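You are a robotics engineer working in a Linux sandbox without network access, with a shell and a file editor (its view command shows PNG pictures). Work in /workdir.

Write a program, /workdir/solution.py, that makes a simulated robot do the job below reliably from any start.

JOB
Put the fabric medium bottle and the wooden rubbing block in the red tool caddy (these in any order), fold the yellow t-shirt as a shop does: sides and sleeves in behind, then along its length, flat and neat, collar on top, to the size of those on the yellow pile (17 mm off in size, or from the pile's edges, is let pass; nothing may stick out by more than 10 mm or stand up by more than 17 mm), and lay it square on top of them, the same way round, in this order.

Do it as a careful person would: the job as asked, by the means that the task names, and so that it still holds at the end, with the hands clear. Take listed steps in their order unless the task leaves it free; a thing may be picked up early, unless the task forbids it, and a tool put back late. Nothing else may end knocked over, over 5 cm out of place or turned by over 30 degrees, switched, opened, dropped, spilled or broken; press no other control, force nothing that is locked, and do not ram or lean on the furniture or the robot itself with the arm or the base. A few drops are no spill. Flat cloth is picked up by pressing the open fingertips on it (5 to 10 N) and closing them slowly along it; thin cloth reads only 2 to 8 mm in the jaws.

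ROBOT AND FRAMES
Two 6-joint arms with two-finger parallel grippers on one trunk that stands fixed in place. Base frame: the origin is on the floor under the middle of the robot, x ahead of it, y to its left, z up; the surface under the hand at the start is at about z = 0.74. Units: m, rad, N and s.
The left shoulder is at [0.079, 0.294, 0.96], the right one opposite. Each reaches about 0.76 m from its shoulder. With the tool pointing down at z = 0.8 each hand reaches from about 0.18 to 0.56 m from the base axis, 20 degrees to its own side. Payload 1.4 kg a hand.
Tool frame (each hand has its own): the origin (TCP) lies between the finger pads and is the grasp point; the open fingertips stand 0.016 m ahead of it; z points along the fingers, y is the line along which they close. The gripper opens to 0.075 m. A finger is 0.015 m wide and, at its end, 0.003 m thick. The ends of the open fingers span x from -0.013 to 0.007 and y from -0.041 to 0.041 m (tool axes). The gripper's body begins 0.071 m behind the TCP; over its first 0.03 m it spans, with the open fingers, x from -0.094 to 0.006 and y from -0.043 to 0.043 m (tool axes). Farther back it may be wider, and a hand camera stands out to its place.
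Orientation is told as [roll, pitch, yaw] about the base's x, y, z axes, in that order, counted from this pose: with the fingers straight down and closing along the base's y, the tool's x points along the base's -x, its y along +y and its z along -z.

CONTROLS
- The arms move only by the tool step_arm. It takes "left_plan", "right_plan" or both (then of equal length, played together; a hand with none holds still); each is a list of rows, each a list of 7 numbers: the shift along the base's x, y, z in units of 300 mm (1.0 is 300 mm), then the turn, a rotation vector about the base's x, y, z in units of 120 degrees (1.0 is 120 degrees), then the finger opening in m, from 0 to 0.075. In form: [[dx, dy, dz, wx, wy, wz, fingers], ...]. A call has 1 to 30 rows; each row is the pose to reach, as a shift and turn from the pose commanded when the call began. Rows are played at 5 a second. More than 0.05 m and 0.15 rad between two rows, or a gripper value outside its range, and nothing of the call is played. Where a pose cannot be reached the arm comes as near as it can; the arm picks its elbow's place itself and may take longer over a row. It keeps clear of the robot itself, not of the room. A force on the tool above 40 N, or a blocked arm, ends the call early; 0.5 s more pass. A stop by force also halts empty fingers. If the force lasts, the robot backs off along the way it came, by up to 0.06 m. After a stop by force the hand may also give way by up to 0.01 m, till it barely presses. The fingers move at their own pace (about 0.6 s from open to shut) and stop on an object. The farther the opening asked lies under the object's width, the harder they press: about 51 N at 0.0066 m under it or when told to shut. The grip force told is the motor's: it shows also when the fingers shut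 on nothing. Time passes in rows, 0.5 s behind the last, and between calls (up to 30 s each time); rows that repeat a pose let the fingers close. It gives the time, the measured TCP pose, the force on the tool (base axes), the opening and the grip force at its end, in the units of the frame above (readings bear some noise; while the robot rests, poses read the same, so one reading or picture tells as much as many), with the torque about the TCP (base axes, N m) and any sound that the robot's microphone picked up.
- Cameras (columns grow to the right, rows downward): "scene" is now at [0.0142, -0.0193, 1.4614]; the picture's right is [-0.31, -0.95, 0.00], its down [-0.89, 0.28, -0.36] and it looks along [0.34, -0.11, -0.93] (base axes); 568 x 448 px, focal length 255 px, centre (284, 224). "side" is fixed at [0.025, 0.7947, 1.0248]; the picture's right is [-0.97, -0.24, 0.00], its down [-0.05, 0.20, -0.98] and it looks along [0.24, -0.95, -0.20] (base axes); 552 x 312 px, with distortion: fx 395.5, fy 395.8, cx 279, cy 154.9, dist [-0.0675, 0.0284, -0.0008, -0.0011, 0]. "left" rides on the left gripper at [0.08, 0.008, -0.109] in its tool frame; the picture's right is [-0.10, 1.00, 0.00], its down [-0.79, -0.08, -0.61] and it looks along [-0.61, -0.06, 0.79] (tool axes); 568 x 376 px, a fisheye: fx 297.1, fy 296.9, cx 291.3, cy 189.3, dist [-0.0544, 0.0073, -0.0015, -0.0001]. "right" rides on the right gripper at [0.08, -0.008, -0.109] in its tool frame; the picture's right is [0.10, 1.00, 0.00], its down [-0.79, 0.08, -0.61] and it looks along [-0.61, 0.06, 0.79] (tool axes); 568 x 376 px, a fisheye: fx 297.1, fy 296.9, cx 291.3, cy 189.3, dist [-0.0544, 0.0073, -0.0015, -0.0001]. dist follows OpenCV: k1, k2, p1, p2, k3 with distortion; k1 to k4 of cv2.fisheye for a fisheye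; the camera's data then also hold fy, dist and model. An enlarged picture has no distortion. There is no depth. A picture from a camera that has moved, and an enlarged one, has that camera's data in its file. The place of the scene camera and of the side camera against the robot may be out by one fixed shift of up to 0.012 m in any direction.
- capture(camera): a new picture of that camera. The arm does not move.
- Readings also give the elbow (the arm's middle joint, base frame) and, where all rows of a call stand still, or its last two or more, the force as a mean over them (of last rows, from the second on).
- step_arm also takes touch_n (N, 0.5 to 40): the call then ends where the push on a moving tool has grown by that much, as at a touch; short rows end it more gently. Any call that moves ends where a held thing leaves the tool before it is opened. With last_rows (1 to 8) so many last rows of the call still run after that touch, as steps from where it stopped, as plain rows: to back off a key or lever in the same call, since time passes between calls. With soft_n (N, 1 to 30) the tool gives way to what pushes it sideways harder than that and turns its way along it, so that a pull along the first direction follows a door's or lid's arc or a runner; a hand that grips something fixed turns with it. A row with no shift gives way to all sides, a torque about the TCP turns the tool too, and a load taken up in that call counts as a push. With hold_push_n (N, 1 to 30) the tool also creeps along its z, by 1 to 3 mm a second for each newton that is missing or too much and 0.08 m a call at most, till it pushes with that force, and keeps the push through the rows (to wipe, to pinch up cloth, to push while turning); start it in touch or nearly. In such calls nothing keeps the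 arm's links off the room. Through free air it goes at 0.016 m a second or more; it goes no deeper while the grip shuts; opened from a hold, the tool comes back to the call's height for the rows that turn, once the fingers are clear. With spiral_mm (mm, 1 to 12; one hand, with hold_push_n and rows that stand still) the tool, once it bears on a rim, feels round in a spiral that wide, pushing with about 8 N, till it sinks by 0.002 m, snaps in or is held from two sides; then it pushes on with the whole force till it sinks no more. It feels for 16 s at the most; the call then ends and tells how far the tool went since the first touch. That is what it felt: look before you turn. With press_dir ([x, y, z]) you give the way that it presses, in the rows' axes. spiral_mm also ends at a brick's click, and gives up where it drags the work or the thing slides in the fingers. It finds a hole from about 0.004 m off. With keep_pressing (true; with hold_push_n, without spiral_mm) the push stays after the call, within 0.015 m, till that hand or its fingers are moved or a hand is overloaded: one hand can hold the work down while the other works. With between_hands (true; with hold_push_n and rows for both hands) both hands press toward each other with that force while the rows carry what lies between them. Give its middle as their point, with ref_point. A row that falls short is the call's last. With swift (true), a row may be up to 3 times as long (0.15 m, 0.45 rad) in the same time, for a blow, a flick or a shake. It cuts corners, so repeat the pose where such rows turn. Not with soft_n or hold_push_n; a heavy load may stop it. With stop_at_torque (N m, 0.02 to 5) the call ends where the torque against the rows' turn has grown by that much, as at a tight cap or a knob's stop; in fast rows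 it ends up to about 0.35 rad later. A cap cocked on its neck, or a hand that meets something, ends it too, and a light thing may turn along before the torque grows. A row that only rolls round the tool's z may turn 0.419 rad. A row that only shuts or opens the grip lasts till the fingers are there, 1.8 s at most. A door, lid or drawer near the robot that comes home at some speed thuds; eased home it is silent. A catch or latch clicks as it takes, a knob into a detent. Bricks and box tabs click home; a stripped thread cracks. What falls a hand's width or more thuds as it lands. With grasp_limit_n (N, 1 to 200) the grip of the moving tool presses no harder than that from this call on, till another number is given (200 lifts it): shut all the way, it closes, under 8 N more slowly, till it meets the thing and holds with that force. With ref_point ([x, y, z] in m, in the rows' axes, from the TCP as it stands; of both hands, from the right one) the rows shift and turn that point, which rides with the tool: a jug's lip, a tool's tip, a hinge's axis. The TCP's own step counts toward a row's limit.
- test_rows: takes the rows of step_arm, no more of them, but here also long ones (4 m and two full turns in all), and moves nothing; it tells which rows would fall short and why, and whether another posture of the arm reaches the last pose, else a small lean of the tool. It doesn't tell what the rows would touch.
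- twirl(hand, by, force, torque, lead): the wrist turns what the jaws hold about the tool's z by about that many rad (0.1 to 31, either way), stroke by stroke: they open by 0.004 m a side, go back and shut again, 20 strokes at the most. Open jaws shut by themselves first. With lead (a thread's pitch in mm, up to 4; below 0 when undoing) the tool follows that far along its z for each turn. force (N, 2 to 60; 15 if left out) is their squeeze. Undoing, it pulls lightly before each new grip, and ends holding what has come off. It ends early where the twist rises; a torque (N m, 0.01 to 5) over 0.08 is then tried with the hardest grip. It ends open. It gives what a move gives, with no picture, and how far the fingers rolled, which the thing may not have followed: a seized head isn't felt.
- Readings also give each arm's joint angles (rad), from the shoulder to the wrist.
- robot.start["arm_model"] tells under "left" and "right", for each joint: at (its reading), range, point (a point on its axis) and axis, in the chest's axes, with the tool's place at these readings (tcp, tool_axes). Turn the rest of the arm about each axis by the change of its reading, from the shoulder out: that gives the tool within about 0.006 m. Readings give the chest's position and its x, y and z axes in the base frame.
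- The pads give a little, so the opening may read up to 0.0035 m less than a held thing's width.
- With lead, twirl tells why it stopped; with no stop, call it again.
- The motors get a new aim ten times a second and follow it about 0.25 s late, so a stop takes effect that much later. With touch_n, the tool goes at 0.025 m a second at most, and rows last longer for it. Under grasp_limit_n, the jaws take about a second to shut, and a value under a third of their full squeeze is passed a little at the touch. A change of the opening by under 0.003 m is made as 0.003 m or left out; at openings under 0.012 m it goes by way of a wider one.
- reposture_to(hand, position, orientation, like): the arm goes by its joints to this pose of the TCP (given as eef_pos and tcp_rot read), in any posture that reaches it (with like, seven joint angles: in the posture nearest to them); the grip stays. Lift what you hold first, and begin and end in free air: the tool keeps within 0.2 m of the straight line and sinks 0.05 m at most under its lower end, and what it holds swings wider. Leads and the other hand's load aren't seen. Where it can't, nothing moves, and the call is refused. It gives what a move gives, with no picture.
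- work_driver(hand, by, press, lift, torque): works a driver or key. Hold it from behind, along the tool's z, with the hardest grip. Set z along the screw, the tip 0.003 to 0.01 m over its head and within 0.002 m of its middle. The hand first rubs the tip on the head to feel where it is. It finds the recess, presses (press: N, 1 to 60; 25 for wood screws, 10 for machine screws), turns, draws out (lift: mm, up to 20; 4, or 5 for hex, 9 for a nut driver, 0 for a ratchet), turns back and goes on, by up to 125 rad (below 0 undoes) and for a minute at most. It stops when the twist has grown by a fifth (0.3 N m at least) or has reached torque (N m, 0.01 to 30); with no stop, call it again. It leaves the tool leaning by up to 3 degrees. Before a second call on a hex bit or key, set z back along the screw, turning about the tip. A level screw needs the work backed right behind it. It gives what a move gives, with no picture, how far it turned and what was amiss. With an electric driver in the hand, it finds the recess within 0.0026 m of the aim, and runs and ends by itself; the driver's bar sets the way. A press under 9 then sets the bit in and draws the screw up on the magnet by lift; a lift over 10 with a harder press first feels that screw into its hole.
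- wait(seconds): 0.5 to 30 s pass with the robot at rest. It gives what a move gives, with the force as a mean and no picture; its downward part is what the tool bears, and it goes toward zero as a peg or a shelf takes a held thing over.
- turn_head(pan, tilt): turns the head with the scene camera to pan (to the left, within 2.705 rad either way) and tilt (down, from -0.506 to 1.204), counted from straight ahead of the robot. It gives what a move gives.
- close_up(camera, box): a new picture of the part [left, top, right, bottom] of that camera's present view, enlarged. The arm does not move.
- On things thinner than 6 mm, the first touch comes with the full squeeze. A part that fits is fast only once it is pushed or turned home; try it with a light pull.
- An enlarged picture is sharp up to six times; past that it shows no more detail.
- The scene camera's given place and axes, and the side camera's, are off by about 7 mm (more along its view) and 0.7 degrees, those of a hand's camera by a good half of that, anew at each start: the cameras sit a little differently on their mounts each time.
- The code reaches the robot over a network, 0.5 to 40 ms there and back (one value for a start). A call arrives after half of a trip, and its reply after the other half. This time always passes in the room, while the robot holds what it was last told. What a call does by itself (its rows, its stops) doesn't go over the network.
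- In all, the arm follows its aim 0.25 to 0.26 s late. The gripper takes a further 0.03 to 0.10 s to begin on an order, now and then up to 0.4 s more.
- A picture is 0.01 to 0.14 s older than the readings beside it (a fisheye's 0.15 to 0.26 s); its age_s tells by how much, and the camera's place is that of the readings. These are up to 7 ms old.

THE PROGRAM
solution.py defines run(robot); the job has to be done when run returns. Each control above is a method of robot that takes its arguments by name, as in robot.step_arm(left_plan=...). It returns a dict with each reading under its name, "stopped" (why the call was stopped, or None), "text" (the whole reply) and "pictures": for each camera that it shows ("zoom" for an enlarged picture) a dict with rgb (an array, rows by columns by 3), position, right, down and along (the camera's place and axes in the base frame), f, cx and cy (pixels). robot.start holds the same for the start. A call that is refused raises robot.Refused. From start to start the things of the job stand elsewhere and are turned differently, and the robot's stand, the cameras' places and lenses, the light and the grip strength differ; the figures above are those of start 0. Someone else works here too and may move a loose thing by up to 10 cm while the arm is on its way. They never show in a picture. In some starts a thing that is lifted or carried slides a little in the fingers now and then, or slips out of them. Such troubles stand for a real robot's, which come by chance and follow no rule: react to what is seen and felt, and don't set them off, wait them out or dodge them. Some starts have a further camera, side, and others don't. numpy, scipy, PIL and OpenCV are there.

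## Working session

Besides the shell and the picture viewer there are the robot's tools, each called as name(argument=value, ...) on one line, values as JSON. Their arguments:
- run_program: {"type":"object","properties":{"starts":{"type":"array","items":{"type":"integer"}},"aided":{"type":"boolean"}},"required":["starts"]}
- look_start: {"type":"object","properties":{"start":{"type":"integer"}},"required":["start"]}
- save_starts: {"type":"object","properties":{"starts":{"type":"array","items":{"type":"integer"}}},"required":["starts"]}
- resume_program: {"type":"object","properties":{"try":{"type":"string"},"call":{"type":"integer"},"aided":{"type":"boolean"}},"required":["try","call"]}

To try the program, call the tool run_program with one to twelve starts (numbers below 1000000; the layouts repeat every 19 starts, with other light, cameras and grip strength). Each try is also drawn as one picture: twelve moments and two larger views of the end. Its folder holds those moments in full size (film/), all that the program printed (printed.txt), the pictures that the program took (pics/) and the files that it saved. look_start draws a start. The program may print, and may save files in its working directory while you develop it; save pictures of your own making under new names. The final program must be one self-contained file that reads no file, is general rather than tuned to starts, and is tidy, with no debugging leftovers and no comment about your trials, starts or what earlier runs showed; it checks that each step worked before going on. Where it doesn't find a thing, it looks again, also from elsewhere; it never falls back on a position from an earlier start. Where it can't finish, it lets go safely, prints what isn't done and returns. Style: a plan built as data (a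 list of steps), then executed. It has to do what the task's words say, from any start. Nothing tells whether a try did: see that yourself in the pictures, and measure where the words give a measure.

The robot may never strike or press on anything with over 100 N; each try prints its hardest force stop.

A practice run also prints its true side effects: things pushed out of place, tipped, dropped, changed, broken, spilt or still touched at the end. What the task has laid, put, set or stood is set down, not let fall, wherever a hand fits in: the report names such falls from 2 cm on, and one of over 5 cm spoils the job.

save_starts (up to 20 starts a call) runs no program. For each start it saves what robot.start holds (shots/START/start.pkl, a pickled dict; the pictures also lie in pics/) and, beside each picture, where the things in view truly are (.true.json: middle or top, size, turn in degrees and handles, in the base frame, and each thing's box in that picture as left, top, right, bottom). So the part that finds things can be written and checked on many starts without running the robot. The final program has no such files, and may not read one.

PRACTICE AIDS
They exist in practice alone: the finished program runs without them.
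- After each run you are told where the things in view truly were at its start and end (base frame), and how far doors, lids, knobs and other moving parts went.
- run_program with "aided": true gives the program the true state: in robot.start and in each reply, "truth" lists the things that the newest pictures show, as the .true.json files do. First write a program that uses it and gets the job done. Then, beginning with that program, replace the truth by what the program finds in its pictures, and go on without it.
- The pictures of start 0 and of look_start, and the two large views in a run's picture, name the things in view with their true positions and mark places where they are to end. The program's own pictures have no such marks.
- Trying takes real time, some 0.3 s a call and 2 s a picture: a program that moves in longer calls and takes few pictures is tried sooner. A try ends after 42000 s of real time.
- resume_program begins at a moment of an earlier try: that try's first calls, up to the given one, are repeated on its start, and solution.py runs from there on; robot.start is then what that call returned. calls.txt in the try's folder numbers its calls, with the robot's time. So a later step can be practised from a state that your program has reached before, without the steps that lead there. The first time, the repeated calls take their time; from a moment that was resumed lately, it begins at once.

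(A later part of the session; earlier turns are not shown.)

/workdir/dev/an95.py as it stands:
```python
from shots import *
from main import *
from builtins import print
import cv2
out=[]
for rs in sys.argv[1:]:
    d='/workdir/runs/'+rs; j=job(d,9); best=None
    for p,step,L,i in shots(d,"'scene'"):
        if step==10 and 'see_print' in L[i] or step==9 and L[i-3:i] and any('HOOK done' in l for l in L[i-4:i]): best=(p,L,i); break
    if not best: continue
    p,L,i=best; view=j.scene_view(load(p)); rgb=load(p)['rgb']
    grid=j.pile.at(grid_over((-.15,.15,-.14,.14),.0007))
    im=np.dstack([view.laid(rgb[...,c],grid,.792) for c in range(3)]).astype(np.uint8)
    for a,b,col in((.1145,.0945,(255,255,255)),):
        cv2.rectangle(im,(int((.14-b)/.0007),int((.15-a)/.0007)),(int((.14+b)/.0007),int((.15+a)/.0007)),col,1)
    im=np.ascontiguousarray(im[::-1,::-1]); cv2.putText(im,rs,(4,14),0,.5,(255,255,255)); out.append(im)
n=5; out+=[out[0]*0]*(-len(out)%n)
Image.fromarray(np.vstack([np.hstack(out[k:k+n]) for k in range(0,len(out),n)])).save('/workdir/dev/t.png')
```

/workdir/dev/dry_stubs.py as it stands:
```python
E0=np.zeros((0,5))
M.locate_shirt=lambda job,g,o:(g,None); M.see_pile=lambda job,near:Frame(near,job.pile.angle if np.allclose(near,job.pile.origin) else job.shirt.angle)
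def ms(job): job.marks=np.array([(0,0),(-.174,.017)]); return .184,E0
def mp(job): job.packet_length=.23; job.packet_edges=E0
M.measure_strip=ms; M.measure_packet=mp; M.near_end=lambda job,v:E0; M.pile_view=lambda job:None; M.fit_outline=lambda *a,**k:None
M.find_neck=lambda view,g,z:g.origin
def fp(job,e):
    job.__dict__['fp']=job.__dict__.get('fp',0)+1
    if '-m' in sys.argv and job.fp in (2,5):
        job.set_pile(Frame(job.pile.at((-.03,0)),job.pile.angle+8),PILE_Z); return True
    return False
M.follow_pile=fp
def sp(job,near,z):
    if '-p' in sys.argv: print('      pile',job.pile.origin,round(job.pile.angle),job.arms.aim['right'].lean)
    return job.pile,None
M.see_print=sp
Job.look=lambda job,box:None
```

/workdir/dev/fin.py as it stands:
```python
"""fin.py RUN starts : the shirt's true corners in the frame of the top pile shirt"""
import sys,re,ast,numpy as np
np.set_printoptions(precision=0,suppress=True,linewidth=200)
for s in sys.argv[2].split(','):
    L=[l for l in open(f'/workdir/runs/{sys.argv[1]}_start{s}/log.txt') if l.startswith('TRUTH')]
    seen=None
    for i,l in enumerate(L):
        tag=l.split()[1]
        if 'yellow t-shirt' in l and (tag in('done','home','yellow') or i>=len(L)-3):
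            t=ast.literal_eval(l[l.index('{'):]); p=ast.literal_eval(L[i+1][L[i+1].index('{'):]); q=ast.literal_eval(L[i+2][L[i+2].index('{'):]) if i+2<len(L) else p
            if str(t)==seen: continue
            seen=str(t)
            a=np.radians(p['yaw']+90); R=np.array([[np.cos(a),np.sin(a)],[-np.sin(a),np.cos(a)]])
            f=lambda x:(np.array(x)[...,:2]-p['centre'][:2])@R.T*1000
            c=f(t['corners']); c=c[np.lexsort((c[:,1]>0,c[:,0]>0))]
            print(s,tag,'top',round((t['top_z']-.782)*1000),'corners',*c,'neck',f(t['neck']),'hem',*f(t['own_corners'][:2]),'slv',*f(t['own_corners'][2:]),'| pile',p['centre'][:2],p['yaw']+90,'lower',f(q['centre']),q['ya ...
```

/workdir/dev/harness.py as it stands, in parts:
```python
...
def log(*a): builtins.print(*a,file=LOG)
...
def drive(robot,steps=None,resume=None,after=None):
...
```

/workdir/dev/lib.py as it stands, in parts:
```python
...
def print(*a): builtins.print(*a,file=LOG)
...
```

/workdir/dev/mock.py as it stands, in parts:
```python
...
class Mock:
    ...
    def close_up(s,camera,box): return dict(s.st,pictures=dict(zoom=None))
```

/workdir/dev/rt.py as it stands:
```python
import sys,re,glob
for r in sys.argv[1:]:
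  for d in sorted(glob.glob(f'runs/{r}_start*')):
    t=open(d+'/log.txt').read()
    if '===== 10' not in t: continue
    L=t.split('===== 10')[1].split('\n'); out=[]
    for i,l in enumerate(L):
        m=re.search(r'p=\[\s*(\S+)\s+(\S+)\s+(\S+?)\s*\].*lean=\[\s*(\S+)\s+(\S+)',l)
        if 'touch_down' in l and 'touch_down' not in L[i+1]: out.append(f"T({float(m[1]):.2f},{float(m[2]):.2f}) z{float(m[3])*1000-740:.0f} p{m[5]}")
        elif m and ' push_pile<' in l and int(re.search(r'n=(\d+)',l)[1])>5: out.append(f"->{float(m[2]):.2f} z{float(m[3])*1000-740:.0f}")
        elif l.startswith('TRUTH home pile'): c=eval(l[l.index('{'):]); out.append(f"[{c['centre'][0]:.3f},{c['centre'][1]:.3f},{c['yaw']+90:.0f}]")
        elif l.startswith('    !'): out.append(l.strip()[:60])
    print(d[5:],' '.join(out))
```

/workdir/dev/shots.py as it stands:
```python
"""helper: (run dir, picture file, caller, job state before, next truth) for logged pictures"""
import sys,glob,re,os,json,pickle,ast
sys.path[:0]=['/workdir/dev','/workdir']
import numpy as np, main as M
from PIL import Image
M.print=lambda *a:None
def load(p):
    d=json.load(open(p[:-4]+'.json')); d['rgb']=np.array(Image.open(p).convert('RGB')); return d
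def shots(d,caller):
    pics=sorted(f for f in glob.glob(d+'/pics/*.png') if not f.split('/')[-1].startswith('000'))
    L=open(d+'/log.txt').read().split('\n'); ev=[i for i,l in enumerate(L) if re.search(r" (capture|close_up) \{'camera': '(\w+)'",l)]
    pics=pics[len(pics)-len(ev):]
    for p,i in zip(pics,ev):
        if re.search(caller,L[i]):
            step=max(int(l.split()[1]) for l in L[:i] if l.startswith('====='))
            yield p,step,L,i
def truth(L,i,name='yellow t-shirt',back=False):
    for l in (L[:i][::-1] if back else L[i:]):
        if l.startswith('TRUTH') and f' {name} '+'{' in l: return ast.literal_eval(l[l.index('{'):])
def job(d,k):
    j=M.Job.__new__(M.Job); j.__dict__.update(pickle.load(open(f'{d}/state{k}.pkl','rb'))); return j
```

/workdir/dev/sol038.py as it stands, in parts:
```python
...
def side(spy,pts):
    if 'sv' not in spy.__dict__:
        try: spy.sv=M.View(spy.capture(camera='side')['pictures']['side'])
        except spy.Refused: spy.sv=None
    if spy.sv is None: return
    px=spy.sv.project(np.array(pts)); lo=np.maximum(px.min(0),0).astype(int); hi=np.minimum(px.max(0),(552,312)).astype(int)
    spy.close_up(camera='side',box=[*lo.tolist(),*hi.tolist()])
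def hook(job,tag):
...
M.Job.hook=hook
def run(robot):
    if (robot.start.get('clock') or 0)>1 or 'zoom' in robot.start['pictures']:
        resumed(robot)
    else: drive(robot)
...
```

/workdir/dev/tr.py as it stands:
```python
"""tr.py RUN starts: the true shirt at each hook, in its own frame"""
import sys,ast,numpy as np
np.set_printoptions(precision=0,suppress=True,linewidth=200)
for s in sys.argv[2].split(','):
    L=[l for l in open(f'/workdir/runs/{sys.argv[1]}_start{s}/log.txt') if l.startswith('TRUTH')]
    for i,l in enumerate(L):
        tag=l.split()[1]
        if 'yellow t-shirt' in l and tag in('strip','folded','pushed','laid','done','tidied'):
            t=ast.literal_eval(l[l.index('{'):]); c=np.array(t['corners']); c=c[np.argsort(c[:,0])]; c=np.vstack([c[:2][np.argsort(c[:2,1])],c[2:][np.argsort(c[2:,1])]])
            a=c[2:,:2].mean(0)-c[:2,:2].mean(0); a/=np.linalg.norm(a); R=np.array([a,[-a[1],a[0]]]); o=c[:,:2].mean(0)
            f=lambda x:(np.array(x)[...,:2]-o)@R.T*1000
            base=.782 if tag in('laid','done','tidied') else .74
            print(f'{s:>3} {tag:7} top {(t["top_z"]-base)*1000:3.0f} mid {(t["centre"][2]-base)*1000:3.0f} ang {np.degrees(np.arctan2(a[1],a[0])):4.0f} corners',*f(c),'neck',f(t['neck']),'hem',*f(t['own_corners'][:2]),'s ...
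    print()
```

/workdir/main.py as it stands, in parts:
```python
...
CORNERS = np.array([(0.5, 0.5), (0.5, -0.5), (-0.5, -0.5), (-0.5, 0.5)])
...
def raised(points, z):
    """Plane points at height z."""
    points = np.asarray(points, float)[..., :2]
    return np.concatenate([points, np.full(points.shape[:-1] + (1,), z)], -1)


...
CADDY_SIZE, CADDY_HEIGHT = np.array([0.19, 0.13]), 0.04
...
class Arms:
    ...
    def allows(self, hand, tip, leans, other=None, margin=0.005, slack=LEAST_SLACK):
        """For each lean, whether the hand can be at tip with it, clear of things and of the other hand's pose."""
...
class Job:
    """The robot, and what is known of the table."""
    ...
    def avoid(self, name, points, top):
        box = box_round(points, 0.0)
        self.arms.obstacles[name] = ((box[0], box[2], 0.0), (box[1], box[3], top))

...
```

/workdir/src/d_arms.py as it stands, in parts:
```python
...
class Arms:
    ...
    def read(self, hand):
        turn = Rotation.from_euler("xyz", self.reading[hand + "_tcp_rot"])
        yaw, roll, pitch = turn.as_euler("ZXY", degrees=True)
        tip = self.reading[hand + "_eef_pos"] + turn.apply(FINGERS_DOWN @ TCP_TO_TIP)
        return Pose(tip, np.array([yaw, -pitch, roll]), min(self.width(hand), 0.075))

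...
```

```bash
cd /workdir; python3 dev/dry.py -w -v 2 > /tmp/d.txt 2>&1; awk '/^slide the shirt outward/,/^draw the pile/' /tmp/d.txt | cut -c1-200 | head -60; awk '/^slide the pile back/,0' /tmp/d.txt | cut -c1-160 | grep -B2 -A2 "\[0.0\]"
```

```text
slide the shirt outward
    l [0.371 0.337 1.072] [-2. 57.  0.] 0.020 r [ 0.403 -0.379  1.205] [ 1. 73.  0.] 0.020 0.378 0.203 [0.213, 0.139]
    l [0.361 0.254 1.024] [-19.  55.   0.] 0.020 r [ 0.385 -0.339  1.13 ] [17. 65.  0.] 0.020 0.402 0.162 [0.249, 0.174]
    l [0.352 0.171 0.976] [-37.  52.  -0.] 0.020 r [ 0.368 -0.298  1.055] [33. 58. -0.] 0.020 0.373 0.126 [0.273, 0.205]
    l [0.343 0.089 0.927] [-54.  49.  -0.] 0.020 r [ 0.35  -0.258  0.981] [50. 51. -0.] 0.020 0.286 0.1 [0.275, 0.234]
    l [0.333 0.006 0.879] [-71.  47.   0.] 0.020 r [ 0.333 -0.217  0.906] [66. 43. -0.] 0.020 0.164 0.093 [0.245, 0.26]
    l [ 0.324 -0.077  0.831] [-88.  44.   0.] 0.020 r [ 0.315 -0.177  0.831] [82. 36.  0.] 0.020 0.041 0.045 [0.185, 0.275]
    l [ 0.324 -0.077  0.786] [-88.  44.   0.] 0.020 r [ 0.315 -0.177  0.786] [82. 36.  0.] 0.020 0.041 0.023 [0.194, 0.293]
    l [ 0.324 -0.077  0.766] [-88.  44.  -0.] 0.020 r [ 0.315 -0.177  0.766] [82. 36.  0.] 0.020 0.041 0.01 [0.196, 0.298]
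    l [ 0.324 -0.077  0.748] [-88.  44.  -0.] 0.020 r [ 0.315 -0.177  0.749] [82. 36.  0.] 0.020 0.041 0.004 [0.197, 0.301]
    l [ 0.324 -0.077  0.748] [-88.  44.  -0.] 0.020 r [ 0.315 -0.177  0.749] [82. 36.  0.] 0.020 0.041 0.004 [0.197, 0.301]
      worst push_shirt_out (-0.006, 'left', 'caddy', 1) [ 0.337 -0.077  0.748]
      worst push_shirt_out (-0.011, 'left', 'caddy', 1) [ 0.351 -0.077  0.748]
    l [ 0.364 -0.077  0.748] [-88.  34.  -3.] 0.020 r [ 0.357 -0.181  0.749] [82. 36.  0.] 0.020 0.025 -0.003 [0.128, 0.259]
    l [ 0.404 -0.079  0.748] [-88.  34.  -3.] 0.020 r [ 0.399 -0.183  0.749] [82. 36.  0.] 0.020 0.024 -0.003 [0.096, 0.217]
    l [ 0.444 -0.081  0.748] [-88.  34.  -3.] 0.020 r [ 0.441 -0.185  0.749] [82. 36.  0.] 0.020 0.024 -0.003 [0.062, 0.175]
    l [ 0.483 -0.083  0.748] [-88.  34.   3.] 0.020 r [ 0.483 -0.187  0.749] [82. 36.  0.] 0.020 0.024 -0.003 [0.048, 0.133]
    l [ 0.523 -0.086  0.748] [-88.  32.   9.] 0.020 r [ 0.524 -0.19   0.749] [82. 36.  0.] 0.020 0.025 0.001 [0.028, 0.091]
    l [ 0.563 -0.088  0.748] [-88.  32.  18.] 0.020 r [ 0.566 -0.192  0.749] [82. 36.  0.] 0.020 0.036 -0.002 [0.023, 0.049]
      worst push_shirt_out (-0.008, 'left', 'caddy', 1) [ 0.563 -0.088  0.742]
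    l [ 0.563 -0.088  0.769] [-88.  32.  18.] 0.020 r [ 0.566 -0.192  0.77 ] [82. 36.  0.] 0.020 0.036 0.019 [0.022, 0.047]
    l [ 0.563 -0.088  0.782] [-88.  32.  18.] 0.020 r [ 0.566 -0.192  0.783] [82. 36.  0.] 0.020 0.036 0.032 [0.021, 0.046]
    l [ 0.557 -0.074  0.84 ] [-85.  33.  19.] 0.045 r [ 0.562 -0.198  0.845] [79. 37.  0.] 0.045 0.053 0.088 [0.03, 0.044]
    l [ 0.532 -0.003  0.88 ] [-71.  37.  15.] 0.045 r [ 0.542 -0.23   0.907] [66. 43.  0.] 0.045 0.145 0.078 [0.083, 0.08]
    l [0.502 0.081 0.928] [-54.  41.  12.] 0.045 r [ 0.517 -0.268  0.982] [50. 51.  0.] 0.045 0.26 0.117 [0.14, 0.117]
    l [0.471 0.166 0.976] [-36.  46.   9.] 0.045 r [ 0.493 -0.306  1.056] [34. 58.  0.] 0.045 0.36 0.183 [0.179, 0.138]
    l [0.441 0.251 1.024] [-19.  51.   6.] 0.045 r [ 0.469 -0.344  1.131] [17. 65. -0.] 0.045 0.427 0.203 [0.196, 0.141]
    l [0.41  0.335 1.072] [-2. 55.  3.] 0.045 r [ 0.444 -0.382  1.205] [ 1. 73.  0.] 0.045 0.406 0.218 [0.191, 0.126]
    l [0.38 0.42 1.12] [15. 60. -0.] 0.045 r [ 0.42 -0.42  1.28] [-15.  80.   0.] 0.045 0.376 0.246 [0.171, 0.097]
  push_shirt_out  t=20 cpu=1.2 {'slackL': 0.021, 'slackR': 0.036, 'gap': 0.024, 'room': -0.011, 'turn': 0}
draw the pile within reach of both hands
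    r [ 0.423 -0.497  1.042] [45. 19. -9.] 0.045 0.443 0.233 [0.036]
    r [ 0.423 -0.495  1.05 ] [43. 22. -9.] 0.045 0.443 0.235 [0.036]
    r [ 0.423 -0.482  1.088] [33. 32. -7.] 0.045 0.443 0.246 [0.0]
    r [ 0.422 -0.472  1.119] [26. 40. -4.] 0.045 0.442 0.246 [0.03]
    r [ 0.422 -0.465  1.142] [20. 46.  0.] 0.045 0.441 0.246 [0.03]
```

```bash
cd /workdir/dev; cat > an96.py <<'EOF'
import sys,pickle; sys.path[:0]=['/workdir']
import numpy as np, main as M
from main import *
from builtins import print
class R: start=pickle.load(open('/workdir/shots/0/start.pkl','rb'))
for x0,yc,pts in ((.293,-.29,[(.516,-.079),(.54,-.088),(.563,-.088)]),(.293,-.24,[(.516,-.031),(.563,-.04)])):
    job=Job(R); job.avoid('caddy',np.array([x0+.155,yc+.385])+CORNERS*CADDY_SIZE,.78)
    for p in pts:
        print(p,'yaw ->',list(range(-98,-40,6)))
        for pitch in range(24,50,4):
            s=''
            for yaw in range(-98,-40,6):
                ok=[job.arms.allows('left',raised(p,.748),np.array([yaw,pitch,r]),slack=.012)[0] for r in(-4,0,4)]
                s+=' '+''.join('#' if o else '.' for o in ok)
            print('  ',pitch,s)
EOF
python3 an96.py
```

```text
(0.516, -0.079) yaw -> [-98, -92, -86, -80, -74, -68, -62, -56, -50, -44]
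   24  ... ... ... ... ... ... ... ... ... ...
   28  ... ... ..# ..# ..# .## ### ### ### ###
   32  ... ..# ..# .## ### ### ### ### ### ###
   36  ... ... ... ... ... ... ... ... ... ...
   40  ... ... ... ... ... ... ... ... ... ...
   44  ... ... ... ... ... ... ... ... ... ...
   48  ... ... ... ... ... ... ... ... ... ...
(0.54, -0.088) yaw -> [-98, -92, -86, -80, -74, -68, -62, -56, -50, -44]
   24  ... ... ... ... ... ... ... ... ... ...
   28  ... ... ... ... ... ... ... ... ... ...
   32  ... ... ... ... ... ..# ..# .## ### ###
   36  ... ... ... ... ... ... ... ... ... .##
   40  ... ... ... ... ... ... ... ... ... ...
   44  ... ... ... ... ... ... ... ... ... ...
   48  ... ... ... ... ... ... ... ... ... ...
(0.563, -0.088) yaw -> [-98, -92, -86, -80, -74, -68, -62, -56, -50, -44]
   24  ... ... ... ... ... ... ... ... ... ...
   28  ... ... ... ... ... ... ... ... ... ...
   32  ... ... ... ... ... ... ... ... ... ...
   36  ... ... ... ... ... ... ... ... ... .##
   40  ... ... ... ... ... ... ... ... ... ...
   44  ... ... ... ... ... ... ... ... ... ...
   48  ... ... ... ... ... ... ... ... ... ...
(0.516, -0.031) yaw -> [-98, -92, -86, -80, -74, -68, -62, -56, -50, -44]
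   24  ..# ..# .## .## .## ### ### ### ### ###
   28  ..# .## .## ### ### ### ### ### ### ###
   32  .## .## ### ### ### ### ### ### ### ###
   36  ... ... ... ... ... ... ... ... ... ...
   40  ... ... ... ... ... ... ... ... ... ...
   44  ... ... ... ... ... ... ... ... ... ...
   48  ... ... ... ... ... ... ... ... ... ...
(0.563, -0.04) yaw -> [-98, -92, -86, -80, -74, -68, -62, -56, -50, -44]
   24  ... ... ... ... ... ... ... ... ... ...
   28  ... ... ... ... ... ... ... ..# ..# ..#
   32  ... ... ... ... ..# ..# .## ### ### ###
   36  ... ... ... ... ... ... ... ... ... ###
   40  ... ... ... ... ... ... ... ... ... ...
   44  ... ... ... ... ... ... ... ... ... ...
   48  ... ... ... ... ... ... ... ... ... ...
```

```bash
cd /workdir; cat >> dev/dry_stubs.py <<'EOF'
if '-l' in sys.argv:
    _pl=M.pressing_lean
    def pl(job,hand,point):
        r=_pl(job,hand,point)
        if hand=='left': print('   ',action.__name__,hand,point,r)
        return r
    M.pressing_lean=pl
EOF
(python3 dev/dry.py -q -l 0 1 2 4 > /tmp/d1.txt 2>&1 &) ; python3 dev/dry.py -q -l 7 8 9 12 > /tmp/d2.txt 2>&1; sleep 3; cat /tmp/d1.txt /tmp/d2.txt | cut -c1-120 | grep -v slackL
```

```text
== 0 (0.193, -0.14, 0.338, -0.506, 10)
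    fold_length left [ 0.481 -0.081] [-88.932  43.441]
    push_shirt_out left [ 0.563 -0.033] [-82.  44.]
    lay_on_pile left [ 0.514 -0.024] [-88.  44.]
== 1 (0.243, -0.19, 0.424, -0.567, -5)
    fold_length left [ 0.481 -0.081] [-88.932  43.441]
    push_shirt_out left [ 0.563 -0.033] [-82.  44.]
    lay_on_pile left [ 0.514 -0.024] [-94.  44.]
== 2 (0.293, -0.29, 0.425, -0.682, 3)
    fold_length left [ 0.489 -0.081] [-88.532  31.681]
    push_shirt_out left [ 0.563 -0.09 ] [-88.  44.]
    lay_on_pile left [ 0.514 -0.081] [-76.  32.]
== 4 (0.343, -0.14, 0.444, -0.469, -2)
    fold_length left [ 0.524 -0.081] [-88.  44.]
    push_shirt_out left [ 0.564 -0.033] [-82.  44.]
    lay_on_pile left [ 0.515 -0.024] [-88.  44.]
== 7 (0.293, -0.19, 0.44, -0.583, -4)
    fold_length left [ 0.489 -0.081] [-88.532  43.681]
    push_shirt_out left [ 0.563 -0.033] [-70.  40.]
    lay_on_pile left [ 0.514 -0.024] [-88.  34.]
== 8 (0.293, -0.24, 0.416, -0.618, 8)
    fold_length left [ 0.489 -0.081] [-88.532  35.681]
    push_shirt_out left [ 0.563 -0.04 ] [-58.  32.]
    lay_on_pile left [ 0.514 -0.031] [-88.  32.]
== 9 (0.343, -0.19, 0.498, -0.587, 1)
    fold_length left [ 0.524 -0.081] [-88.  44.]
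    push_shirt_out left [ 0.564 -0.033] [-70.  40.]
    lay_on_pile left [ 0.515 -0.024] [-88.  34.]
== 12 (0.193, -0.24, 0.345, -0.611, 5)
    fold_length left [ 0.481 -0.081] [-88.932  43.441]
    push_shirt_out left [ 0.563 -0.04 ] [-82.  44.]
    lay_on_pile left [ 0.514 -0.031] [-88.  44.]
```

```bash
cd /workdir; python3 - <<'EOF'
s=open('dev/sol038.py').read()
s=s.replace("lo=np.maximum(px.min(0),0).astype(int); hi=np.minimum(px.max(0),(552,312)).astype(int)\n    spy.close_up(camera='side',box=[*lo.tolist(),*hi.tolist()])",
"lo=np.clip(px.min(0),0,(500,280)).astype(int); hi=np.clip(px.max(0),lo+30,(552,312)).astype(int)\n    try: spy.close_up(camera='side',box=[*lo.tolist(),*hi.tolist()])\n    except Exception as e: log('side failed',e)")
s=s[:s.index("def run(robot)")]+"def run(robot):\n    drive(robot)\n"
open('dev/sol039.py','w').write(s); open('solution.py','w').write(s)
EOF
cp -r src dev/src_039; cat solution.py | sed -n 3,12p
```

```text
def side(spy,pts):
    if 'sv' not in spy.__dict__:
        try: spy.sv=M.View(spy.capture(camera='side')['pictures']['side'])
        except spy.Refused: spy.sv=None
    if spy.sv is None: return
    px=spy.sv.project(np.array(pts)); lo=np.clip(px.min(0),0,(500,280)).astype(int); hi=np.clip(px.max(0),lo+30,(552,312)).astype(int)
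    try: spy.close_up(camera='side',box=[*lo.tolist(),*hi.tolist()])
    except Exception as e: log('side failed',e)
def hook(job,tag):
    spy=job.robot; log('HOOK',tag)
```

run_program(starts=[59,52,61,55,47,57], aided=true)

```text
start 59: the program ran to its end; ended at 356 s after 303 calls; force stops 1, the hardest at 40 N; side effects: none; picture: runs/039_start59/film.png
truly, at the start (base frame, m): fabric medium bottle middle [0.3, -0.044, 0.79], turned -109.0 degrees; tool caddy top [0.448, 0.095, 0.744], turned -90.0 degrees; wooden rubbing block middle [0.458, -0.024, 0.757], turned -112.0 degrees; yellow t-shirt middle [0.524, -0.29, 0.742], its own corners (two of the hem, then the upper outer ends) [[0.293, -0.123, 0.742], [0.293, -0.456, 0.742], [0.639, -0.542, 0.743], [0.639, -0.037, 0.743]], the middle of its top edge [0.727, -0.29, 0.742], 100% lying open; red tool caddy middle [0.448, 0.095, 0.76], turned -90.0 degrees
truly, at the end (base frame, m): fabric medium bottle middle [0.435, 0.11, 0.794], turned -36.0 degrees; tool caddy top [0.448, 0.095, 0.744], turned -90.0 degrees; wooden rubbing block middle [0.491, 0.097, 0.761], turned -87.0 degrees; yellow t-shirt middle [0.405, -0.717, 0.791], its own corners (two of the hem, then the upper outer ends) [[0.483, -0.64, 0.788], [0.497, -0.725, 0.791], [0.458, -0.654, 0.788], [0.454, -0.76, 0.795]], the middle of its top edge [0.524, -0.749, 0.783], 30% lying open; title plaque middle [0.568, 0.575, 0.767], turned -90.0 degrees

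start 52: the program ran to its end; ended at 398 s after 337 calls; force stops 2, the hardest at 40 N; side effects: none; picture: runs/039_start52/film.png
truly, at the start (base frame, m): fabric medium bottle middle [0.364, -0.038, 0.79], turned -62.0 degrees; tool caddy top [0.448, 0.095, 0.744], turned -90.0 degrees; wooden rubbing block middle [0.527, -0.011, 0.757], turned -94.0 degrees; yellow t-shirt middle [0.524, -0.29, 0.742], its own corners (two of the hem, then the upper outer ends) [[0.293, -0.123, 0.742], [0.293, -0.456, 0.742], [0.639, -0.542, 0.743], [0.639, -0.038, 0.743]], the middle of its top edge [0.727, -0.29, 0.742], 100% lying open; red tool caddy middle [0.448, 0.095, 0.76], turned -90.0 degrees; title plaque middle [0.568, 0.575, 0.767], turned -90.0 degrees; flank fin middle [0.628, 0.524, 0.771], turned -90.0 degrees
truly, at the end (base frame, m): fabric medium bottle middle [0.425, 0.121, 0.794], turned 10.0 degrees; tool caddy top [0.453, 0.106, 0.744], turned -89.0 degrees; wooden rubbing block middle [0.487, 0.105, 0.761], turned -78.0 degrees; yellow t-shirt middle [0.469, -0.671, 0.793], its own corners (two of the hem, then the upper outer ends) [[0.577, -0.638, 0.788], [0.572, -0.696, 0.791], [0.535, -0.634, 0.79], [0.498, -0.72, 0.801]], the middle of its top edge [0.572, -0.687, 0.794], 27% lying open

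start 61: the program ran to its end; ended at 356 s after 321 calls; force stops 0; side effects: tee pile was pushed out of place; picture: runs/039_start61/film.png
truly, at the start (base frame, m): fabric medium bottle middle [0.442, 0.109, 0.79], turned -67.0 degrees; tool caddy top [0.498, 0.245, 0.744], turned -90.0 degrees; wooden rubbing block middle [0.563, 0.14, 0.757], turned -83.0 degrees; yellow t-shirt middle [0.574, -0.14, 0.742], its own corners (two of the hem, then the upper outer ends) [[0.343, 0.027, 0.742], [0.343, -0.306, 0.742], [0.689, -0.392, 0.743], [0.689, 0.112, 0.743]], the middle of its top edge [0.777, -0.14, 0.742], 100% lying open; red tool caddy middle [0.498, 0.245, 0.76], turned -90.0 degrees; folded yellow t-shirt middle [0.443, -0.469, 0.771], turned -92.0 degrees
truly, at the end (base frame, m): fabric medium bottle middle [0.455, 0.252, 0.794], turned -56.0 degrees; tool caddy top [0.498, 0.245, 0.744], turned -90.0 degrees; wooden rubbing block middle [0.54, 0.243, 0.761], turned -66.0 degrees; yellow t-shirt middle [0.309, -0.399, 0.791], its own corners (two of the hem, then the upper outer ends) [[0.41, -0.417, 0.79], [0.362, -0.477, 0.791], [0.388, -0.412, 0.789], [0.284, -0.46, 0.795]], the middle of its top edge [0.365, -0.505, 0.782], 30% lying open; red tool caddy middle [0.498, 0.245, 0.76], turned -90.0 degrees
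FAILED at 10 Trouble('the pile is not back in its place')

start 55: the program ran to its end; ended at 366 s after 306 calls; force stops 1, the hardest at 47 N; side effects: tee pile was pushed out of place; tee pile was pushed out of place; picture: runs/039_start55/film.png
truly, at the start (base frame, m): fabric medium bottle middle [0.247, -0.006, 0.79], turned -114.0 degrees; tool caddy top [0.348, 0.145, 0.744], turned -90.0 degrees; wooden rubbing block middle [0.443, 0.043, 0.757], turned -90.0 degrees; yellow t-shirt middle [0.424, -0.24, 0.742], its own corners (two of the hem, then the upper outer ends) [[0.193, -0.073, 0.742], [0.193, -0.406, 0.742], [0.539, -0.492, 0.743], [0.539, 0.012, 0.743]], the middle of its top edge [0.627, -0.24, 0.742], 100% lying open; red tool caddy middle [0.348, 0.145, 0.76], turned -90.0 degrees
truly, at the end (base frame, m): fabric medium bottle middle [0.304, 0.167, 0.794], turned -82.0 degrees; tool caddy top [0.354, 0.162, 0.744], turned -88.0 degrees; wooden rubbing block middle [0.405, 0.157, 0.761], turned -76.0 degrees; yellow t-shirt middle [0.298, -0.765, 0.776], its own corners (two of the hem, then the upper outer ends) [[0.395, -0.783, 0.78], [0.363, -0.79, 0.77], [0.343, -0.781, 0.797], [0.327, -0.797, 0.76]], the middle of its top edge [0.389, -0.797, 0.748], 15% lying open; flank fin middle [0.528, 0.574, 0.771], turned -90.0 degrees; title plaque middle [0.468, 0.625, 0.767], turned -90.0 degrees
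FAILED at 10 Trouble('the pile is not back in its place')

start 47: the program ran to its end; ended at 323 s after 284 calls; force stops 0; side effects: none; picture: runs/039_start47/film.png
truly, at the start (base frame, m): fabric medium bottle middle [0.438, 0.046, 0.79], turned -65.0 degrees; tool caddy top [0.498, 0.195, 0.744], turned -90.0 degrees; wooden rubbing block middle [0.526, 0.044, 0.757], turned -95.0 degrees; yellow t-shirt middle [0.574, -0.19, 0.742], its own corners (two of the hem, then the upper outer ends) [[0.343, -0.023, 0.742], [0.343, -0.356, 0.742], [0.689, -0.442, 0.743], [0.689, 0.062, 0.743]], the middle of its top edge [0.777, -0.19, 0.742], 100% lying open; red tool caddy middle [0.498, 0.195, 0.76], turned -90.0 degrees
truly, at the end (base frame, m): fabric medium bottle middle [0.459, 0.192, 0.794], turned -53.0 degrees; wooden rubbing block middle [0.532, 0.192, 0.761], turned -67.0 degrees; yellow t-shirt middle [0.485, -0.578, 0.791], its own corners (two of the hem, then the upper outer ends) [[0.536, -0.484, 0.791], [0.582, -0.587, 0.788], [0.53, -0.512, 0.788], [0.533, -0.63, 0.796]], the middle of its top edge [0.61, -0.576, 0.783], 31% lying open

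start 57: the program ran to its end; ended at 341 s after 314 calls; force stops 0; side effects: rubbing block was dropped, not set down; wooden rubbing block was let fall 8 cm into its place; picture: runs/039_start57/film.png
truly, at the start (base frame, m): fabric medium bottle middle [0.211, 0.114, 0.79], turned -95.0 degrees; tool caddy top [0.348, 0.245, 0.744], turned -90.0 degrees; wooden rubbing block middle [0.313, 0.108, 0.757], turned -74.0 degrees; yellow t-shirt middle [0.424, -0.14, 0.742], its own corners (two of the hem, then the upper outer ends) [[0.193, 0.027, 0.742], [0.193, -0.306, 0.742], [0.539, -0.392, 0.743], [0.539, 0.112, 0.743]], the middle of its top edge [0.627, -0.14, 0.742], 100% lying open; red tool caddy middle [0.348, 0.245, 0.76], turned -90.0 degrees
truly, at the end (base frame, m): fabric medium bottle middle [0.304, 0.252, 0.794], turned -71.0 degrees; tool caddy top [0.348, 0.245, 0.744], turned -90.0 degrees; wooden rubbing block middle [0.385, 0.271, 0.761], turned -86.0 degrees; yellow t-shirt middle [0.31, -0.49, 0.79], its own corners (two of the hem, then the upper outer ends) [[0.401, -0.421, 0.791], [0.422, -0.521, 0.791], [0.34, -0.447, 0.788], [0.361, -0.532, 0.795]], the middle of its top edge [0.417, -0.521, 0.794], 29% lying open; red tool caddy middle [0.348, 0.245, 0.76], turned -90.0 degrees
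```

```bash
cd /workdir; S=59,52,61,55,47,57; python3 dev/tr.py 039 $S | cut -c1-200; python3 dev/fin.py 039 $S | cut -c1-200; python3 dev/rt.py 039; cd dev; python3 an95.py 039_start59 039_start52 039_start61 039_start55 039_start47 039_start57
```

```text
 59 strip   top  20 mid   6 ang   -7 corners [-210.  -87.] [-207.   87.] [220. -91.] [197.  91.] neck [218. -21.] hem [-203.   39.] [-206.  -10.] slv [131.  72.] [141. -41.]
 59 folded  top  36 mid  13 ang   -8 corners [-97. -91.] [-114.   91.] [116. -91.] [96. 91.] neck [114. -22.] hem [-52.  61.] [-40.  -3.] slv [31. 73.] [ 37. -38.]
 59 pushed  top  38 mid  13 ang    1 corners [-97. -88.] [-110.   88.] [114. -93.] [92. 93.] neck [113. -22.] hem [-48.  56.] [-39.  -0.] slv [28. 72.] [ 36. -39.]
 59 done    top  28 mid   9 ang    2 corners [-104.  -86.] [-111.   86.] [120. -93.] [96. 93.] neck [117. -23.] hem [71. 81.] [88.  1.] slv [45. 69.] [ 47. -37.]

 52 strip   top  28 mid   7 ang   -5 corners [-200.  -89.] [-214.   89.] [214. -83.] [200.  83.] neck [212. -15.] hem [-213.   36.] [-202.  -16.] slv [130.  70.] [127. -50.]
 52 folded  top  45 mid  16 ang   -6 corners [-90. -85.] [-99.  85.] [ 96. -91.] [93. 91.] neck [109.  -5.] hem [-41.  44.] [-40. -10.] slv [39. 54.] [ 35. -46.]
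 52 pushed  top  45 mid  16 ang   -7 corners [-91. -82.] [-100.   82.] [ 97. -89.] [94. 89.] neck [109.  -7.] hem [-38.  42.] [-41.  -3.] slv [37. 54.] [ 37. -45.]
 52 pushed  top  45 mid  16 ang   -7 corners [-96. -82.] [-102.   82.] [105. -83.] [93. 83.] neck [106. -13.] hem [-37.  39.] [-43.  -3.] slv [35. 50.] [ 33. -50.]
 52 done    top  35 mid  11 ang   -3 corners [-102.  -76.] [-109.   76.] [108. -92.] [103.  92.] neck [101. -19.] hem [105.  33.] [102. -26.] slv [62. 34.] [ 29. -55.]

 61 strip   top  25 mid   6 ang   -4 corners [-212.  -88.] [-205.   88.] [216. -87.] [200.  87.] neck [216.  -5.] hem [-205.   50.] [-209.  -19.] slv [133.  68.] [125. -50.]
 61 folded  top  35 mid  13 ang  -15 corners [-98. -89.] [-118.   89.] [116. -86.] [101.  86.] neck [114.  -5.] hem [-33.  59.] [-20.  -8.] slv [34. 67.] [ 28. -48.]
 61 pushed  top  35 mid  13 ang   -7 corners [-94. -88.] [-119.   88.] [115. -87.] [98. 87.] neck [113.  -6.] hem [-33.  56.] [-18.  -9.] slv [32. 67.] [ 29. -47.]
 61 pushed  top  35 mid  13 ang   -7 corners [-95. -88.] [-118.   88.] [116. -88.] [98. 88.] neck [114.  -6.] hem [-29.  53.] [-16.  -6.] slv [33. 67.] [ 30. -48.]
 61 done    top  30 mid   9 ang   -6 corners [-95. -83.] [-119.   83.] [115. -93.] [100.  93.] neck [114.  -3.] hem [65. 81.] [90.  8.] slv [48. 66.] [ 33. -48.]

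 55 strip   top  22 mid   6 ang   -6 corners [-207.  -92.] [-206.   92.] [ 205. -100.] [208. 100.] neck [219.  10.] hem [-203.   28.] [-202.  -38.] slv [127.  31.] [137. -32.]
 55 folded  top  43 mid  14 ang   -8 corners [-94. -94.] [-99.  94.] [  97. -104.] [ 96. 104.] neck [111.   6.] hem [-44.  34.] [-46. -34.] slv [31. 22.] [ 35. -27.]
 55 pushed  top  38 mid  14 ang   -7 corners [-92. -93.] [-102.   93.] [  99. -105.] [ 95. 105.] neck [114.   6.] hem [-48.  31.] [-42. -30.] slv [36. 22.] [ 40. -27.]
 55 done    top  30 mid   9 ang   -6 corners [-95. -93.] [-101.   93.] [  97. -112.] [ 98. 112.] neck [119.   3.] hem [100.  45.] [100. -32.] slv [54. 22.] [ 54. -24.]

 47 strip   top  21 mid   7 ang   -7 corners [-208.  -91.] [-208.   91.] [217. -85.] [199.  85.] neck [216.  -4.] hem [-207.   42.] [-204.  -20.] slv [126.  68.] [127. -53.]
 47 folded  top  41 mid  14 ang  -11 corners [-93. -95.] [-119.   95.] [114. -85.] [98. 85.] neck [113.  -5.] hem [-29.  75.] [-16. -14.] slv [27. 66.] [ 28. -51.]
 47 pushed  top  41 mid  13 ang   -4 corners [-90. -93.] [-120.   93.] [114. -86.] [97. 86.] neck [112.  -6.] hem [-26.  72.] [-15. -15.] slv [26. 64.] [ 30. -52.]
 47 done    top  26 mid   9 ang   -2 corners [-96. -88.] [-123.   88.] [115. -88.] [104.  88.] neck [116.  -7.] hem [58. 91.] [ 87. -14.] slv [45. 67.] [ 32. -50.]

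 57 strip   top  25 mid   7 ang   -6 corners [-211.  -89.] [-206.   89.] [206. -88.] [211.  88.] neck [218.  -1.] hem [-199.   33.] [-210.  -41.] slv [112.  56.] [142. -46.]
 57 folded  top  39 mid  14 ang   -6 corners [-89. -94.] [-114.   94.] [102. -93.] [101.  93.] neck [108. -13.] hem [-42.  52.] [-41. -35.] slv [ 9. 49.] [ 38. -41.]
 57 pushed  top  38 mid  14 ang   -3 corners [-89. -91.] [-114.   91.] [106. -94.] [97. 94.] neck [111. -13.] hem [-42.  49.] [-38. -34.] slv [ 9. 45.] [ 42. -41.]
 57 done    top  33 mid   9 ang   -4 corners [-84. -90.] [-107.   90.] [ 97. -99.] [95. 99.] neck [110. -12.] hem [83. 86.] [116.  -8.] slv [26. 55.] [ 56. -27.]

59 done top 28 corners [-120.  -80.] [-123.   93.] [103. -93.] [84. 95.] neck [102. -22.] hem [58. 83.] [74.  2.] slv [33. 71.] [ 32. -35.] | pile [0.346, -0.14] 3.0 lower [11.  4.] -3.0
59 home top 28 corners [-118.  -84.] [-122.   94.] [105. -93.] [85. 93.] neck [102. -23.] hem [59. 83.] [74.  0.] slv [34. 69.] [ 33. -36.] | pile [0.428, -0.614] -5.0 lower [ 5. 40.] -5.0
59 home top 28 corners [-119.  -83.] [-121.   95.] [104. -94.] [85. 93.] neck [102. -24.] hem [60. 84.] [75. -1.] slv [35. 70.] [ 33. -36.] | pile [0.422, -0.723] -1.0 lower [ 5. 41.] -6.0
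52 done top 35 corners [-105.  -73.] [-119.   78.] [105. -79.] [ 92. 103.] neck [95. -7.] hem [97. 44.] [ 96. -14.] slv [54. 44.] [ 25. -47.] | pile [0.359, -0.11] -6.0 lower [10. -3.] -3.0
52 home top 34 corners [-105.  -74.] [-118.   80.] [104. -80.] [ 91. 102.] neck [95. -7.] hem [96. 43.] [ 96. -15.] slv [53. 44.] [ 25. -46.] | pile [0.46, -0.464] 23.0 lower [12.  9.] -1.0
52 home top 34 corners [-104.  -76.] [-119.   78.] [105. -78.] [ 90. 104.] neck [96. -5.] hem [96. 44.] [ 97. -14.] slv [54. 44.] [ 26. -46.] | pile [0.477, -0.672] -6.0 lower [14.  7.] 0.0
61 done top 30 corners [-101.  -75.] [-119.   92.] [109. -93.] [101.  93.] neck [111.  -3.] hem [65. 83.] [88.  9.] slv [48. 69.] [ 28. -45.] | pile [0.35, -0.063] -4.0 lower [10. -1.] -3.0
61 home top 30 corners [-99. -76.] [-118.   93.] [110. -93.] [101.  94.] neck [113.  -3.] hem [66. 84.] [88. 10.] slv [50. 69.] [ 29. -44.] | pile [0.303, -0.411] -55.0 lower [10.  9.] -1.0
55 done top 30 corners [-112.  -92.] [-112.   93.] [  79. -118.] [ 88. 105.] neck [105.  -4.] hem [87. 39.] [ 85. -38.] slv [41. 17.] [ 39. -28.] | pile [0.349, -0.067] -4.0 lower [  9. -14.] -3.0
55 home top 16 corners [-112. -522.] [ -66. -416.] [  94. -587.] [ 117. -450.] neck [  98. -552.] hem [ 101. -498.] [  75. -524.] slv [  50. -513.] [  38. -550.] | pile [0.349, -0.067] -4.0 lower [ -1
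55 home top 27 corners [-111. -684.] [-115. -729.] [ 126. -724.] [ 121. -674.] neck [  90. -718.] hem [  96. -716.] [  64. -718.] slv [  45. -720.] [  29. -729.] | pile [0.349, -0.067] -4.0 lower [  2
55 home top 29 corners [-74. 215.] [-60. 156.] [166. 203.] [166. 242.] neck [-40. 225.] hem [-44. 210.] [-13. 221.] slv [  8. 215.] [ 22. 232.] | pile [0.377, -0.569] 173.0 lower [ 32. 121.] -186.0
47 done top 26 corners [-105.  -87.] [-135.   88.] [106. -84.] [92. 92.] neck [105.  -2.] hem [46. 95.] [ 77. -10.] slv [33. 70.] [ 22. -47.] | pile [0.352, -0.066] -3.0 lower [10.  1.] -2.0
47 home top 26 corners [-105.  -89.] [-137.   86.] [105. -84.] [91. 91.] neck [104.  -3.] hem [40. 96.] [ 75. -11.] slv [31. 69.] [ 22. -49.] | pile [0.506, -0.584] 6.0 lower [13. 37.] 7.0
57 done top 33 corners [-111.  -77.] [-120.  105.] [  69. -100.] [82. 98.] neck [ 89. -14.] hem [70. 86.] [ 95. -11.] slv [10. 59.] [ 34. -25.] | pile [0.364, -0.096] 0.0 lower [10.  2.] -2.0
57 home top 32 corners [-111.  -77.] [-119.  108.] [ 76. -91.] [ 82. 101.] neck [ 89. -11.] hem [70. 88.] [ 94. -11.] slv [10. 60.] [ 34. -24.] | pile [0.328, -0.507] -2.0 lower [10.  2.] -2.0
039_start47 T(0.36,0.07) z9 p2 ->-0.20 z13 ->-0.49 z23 [0.506,-0.584,6] [0.515,-0.546,13]
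039_start52 T(0.39,0.02) z16 p-5 ! stopped in row 6 (right hand): the force on the tool passe T(0.38,0.02) z36 p-4 [0.359,-0.110,-6] [0.369,-0.114,-9] T(0.39,0.01) z6 p-7 ->-0.26 z12 ->-0.36 z14 ! stopped in row 7 (right hand): the force on the tool passe [0.460,-0.464,23] [0.468,-0.451,22] T(0.42,-0.32) z-3 p-12 ->-0.56 z8 [0.477,-0.672,-6] [0.492,-0.667,-6]
039_start55 T(0.37,0.06) z13 p0 T(0.36,0.07) z20 p3 ->-0.23 z26 ->-0.53 z24 [0.349,-0.067,-4] [0.315,-0.285,-10] T(0.36,0.04) z3 p-4 ->-0.40 z8 ! stopped in row 26 (right hand): the force on the tool pass [0.349,-0.067,-4] [0.328,-0.669,-10] T(0.38,-0.31) z-0 p-12 ->-0.51 z2 [0.377,-0.569,173] [0.331,-0.685,-13]
039_start57 T(0.36,0.05) z1 p2 ->-0.40 z9 [0.328,-0.507,-2] [0.338,-0.505,-4]
039_start59 T(0.35,-0.03) z10 p-12 ->-0.52 z23 ! stopped in row 28 (right hand): the force on the tool pass [0.428,-0.614,-5] [0.436,-0.575,-10] T(0.45,-0.48) z3 p-12 ->-0.58 z10 [0.422,-0.723,-1] [0.428,-0.682,-7]
039_start61 T(0.37,0.07) z4 p8 ->-0.37 z8 [0.303,-0.411,-55] [0.316,-0.414,-56]
```

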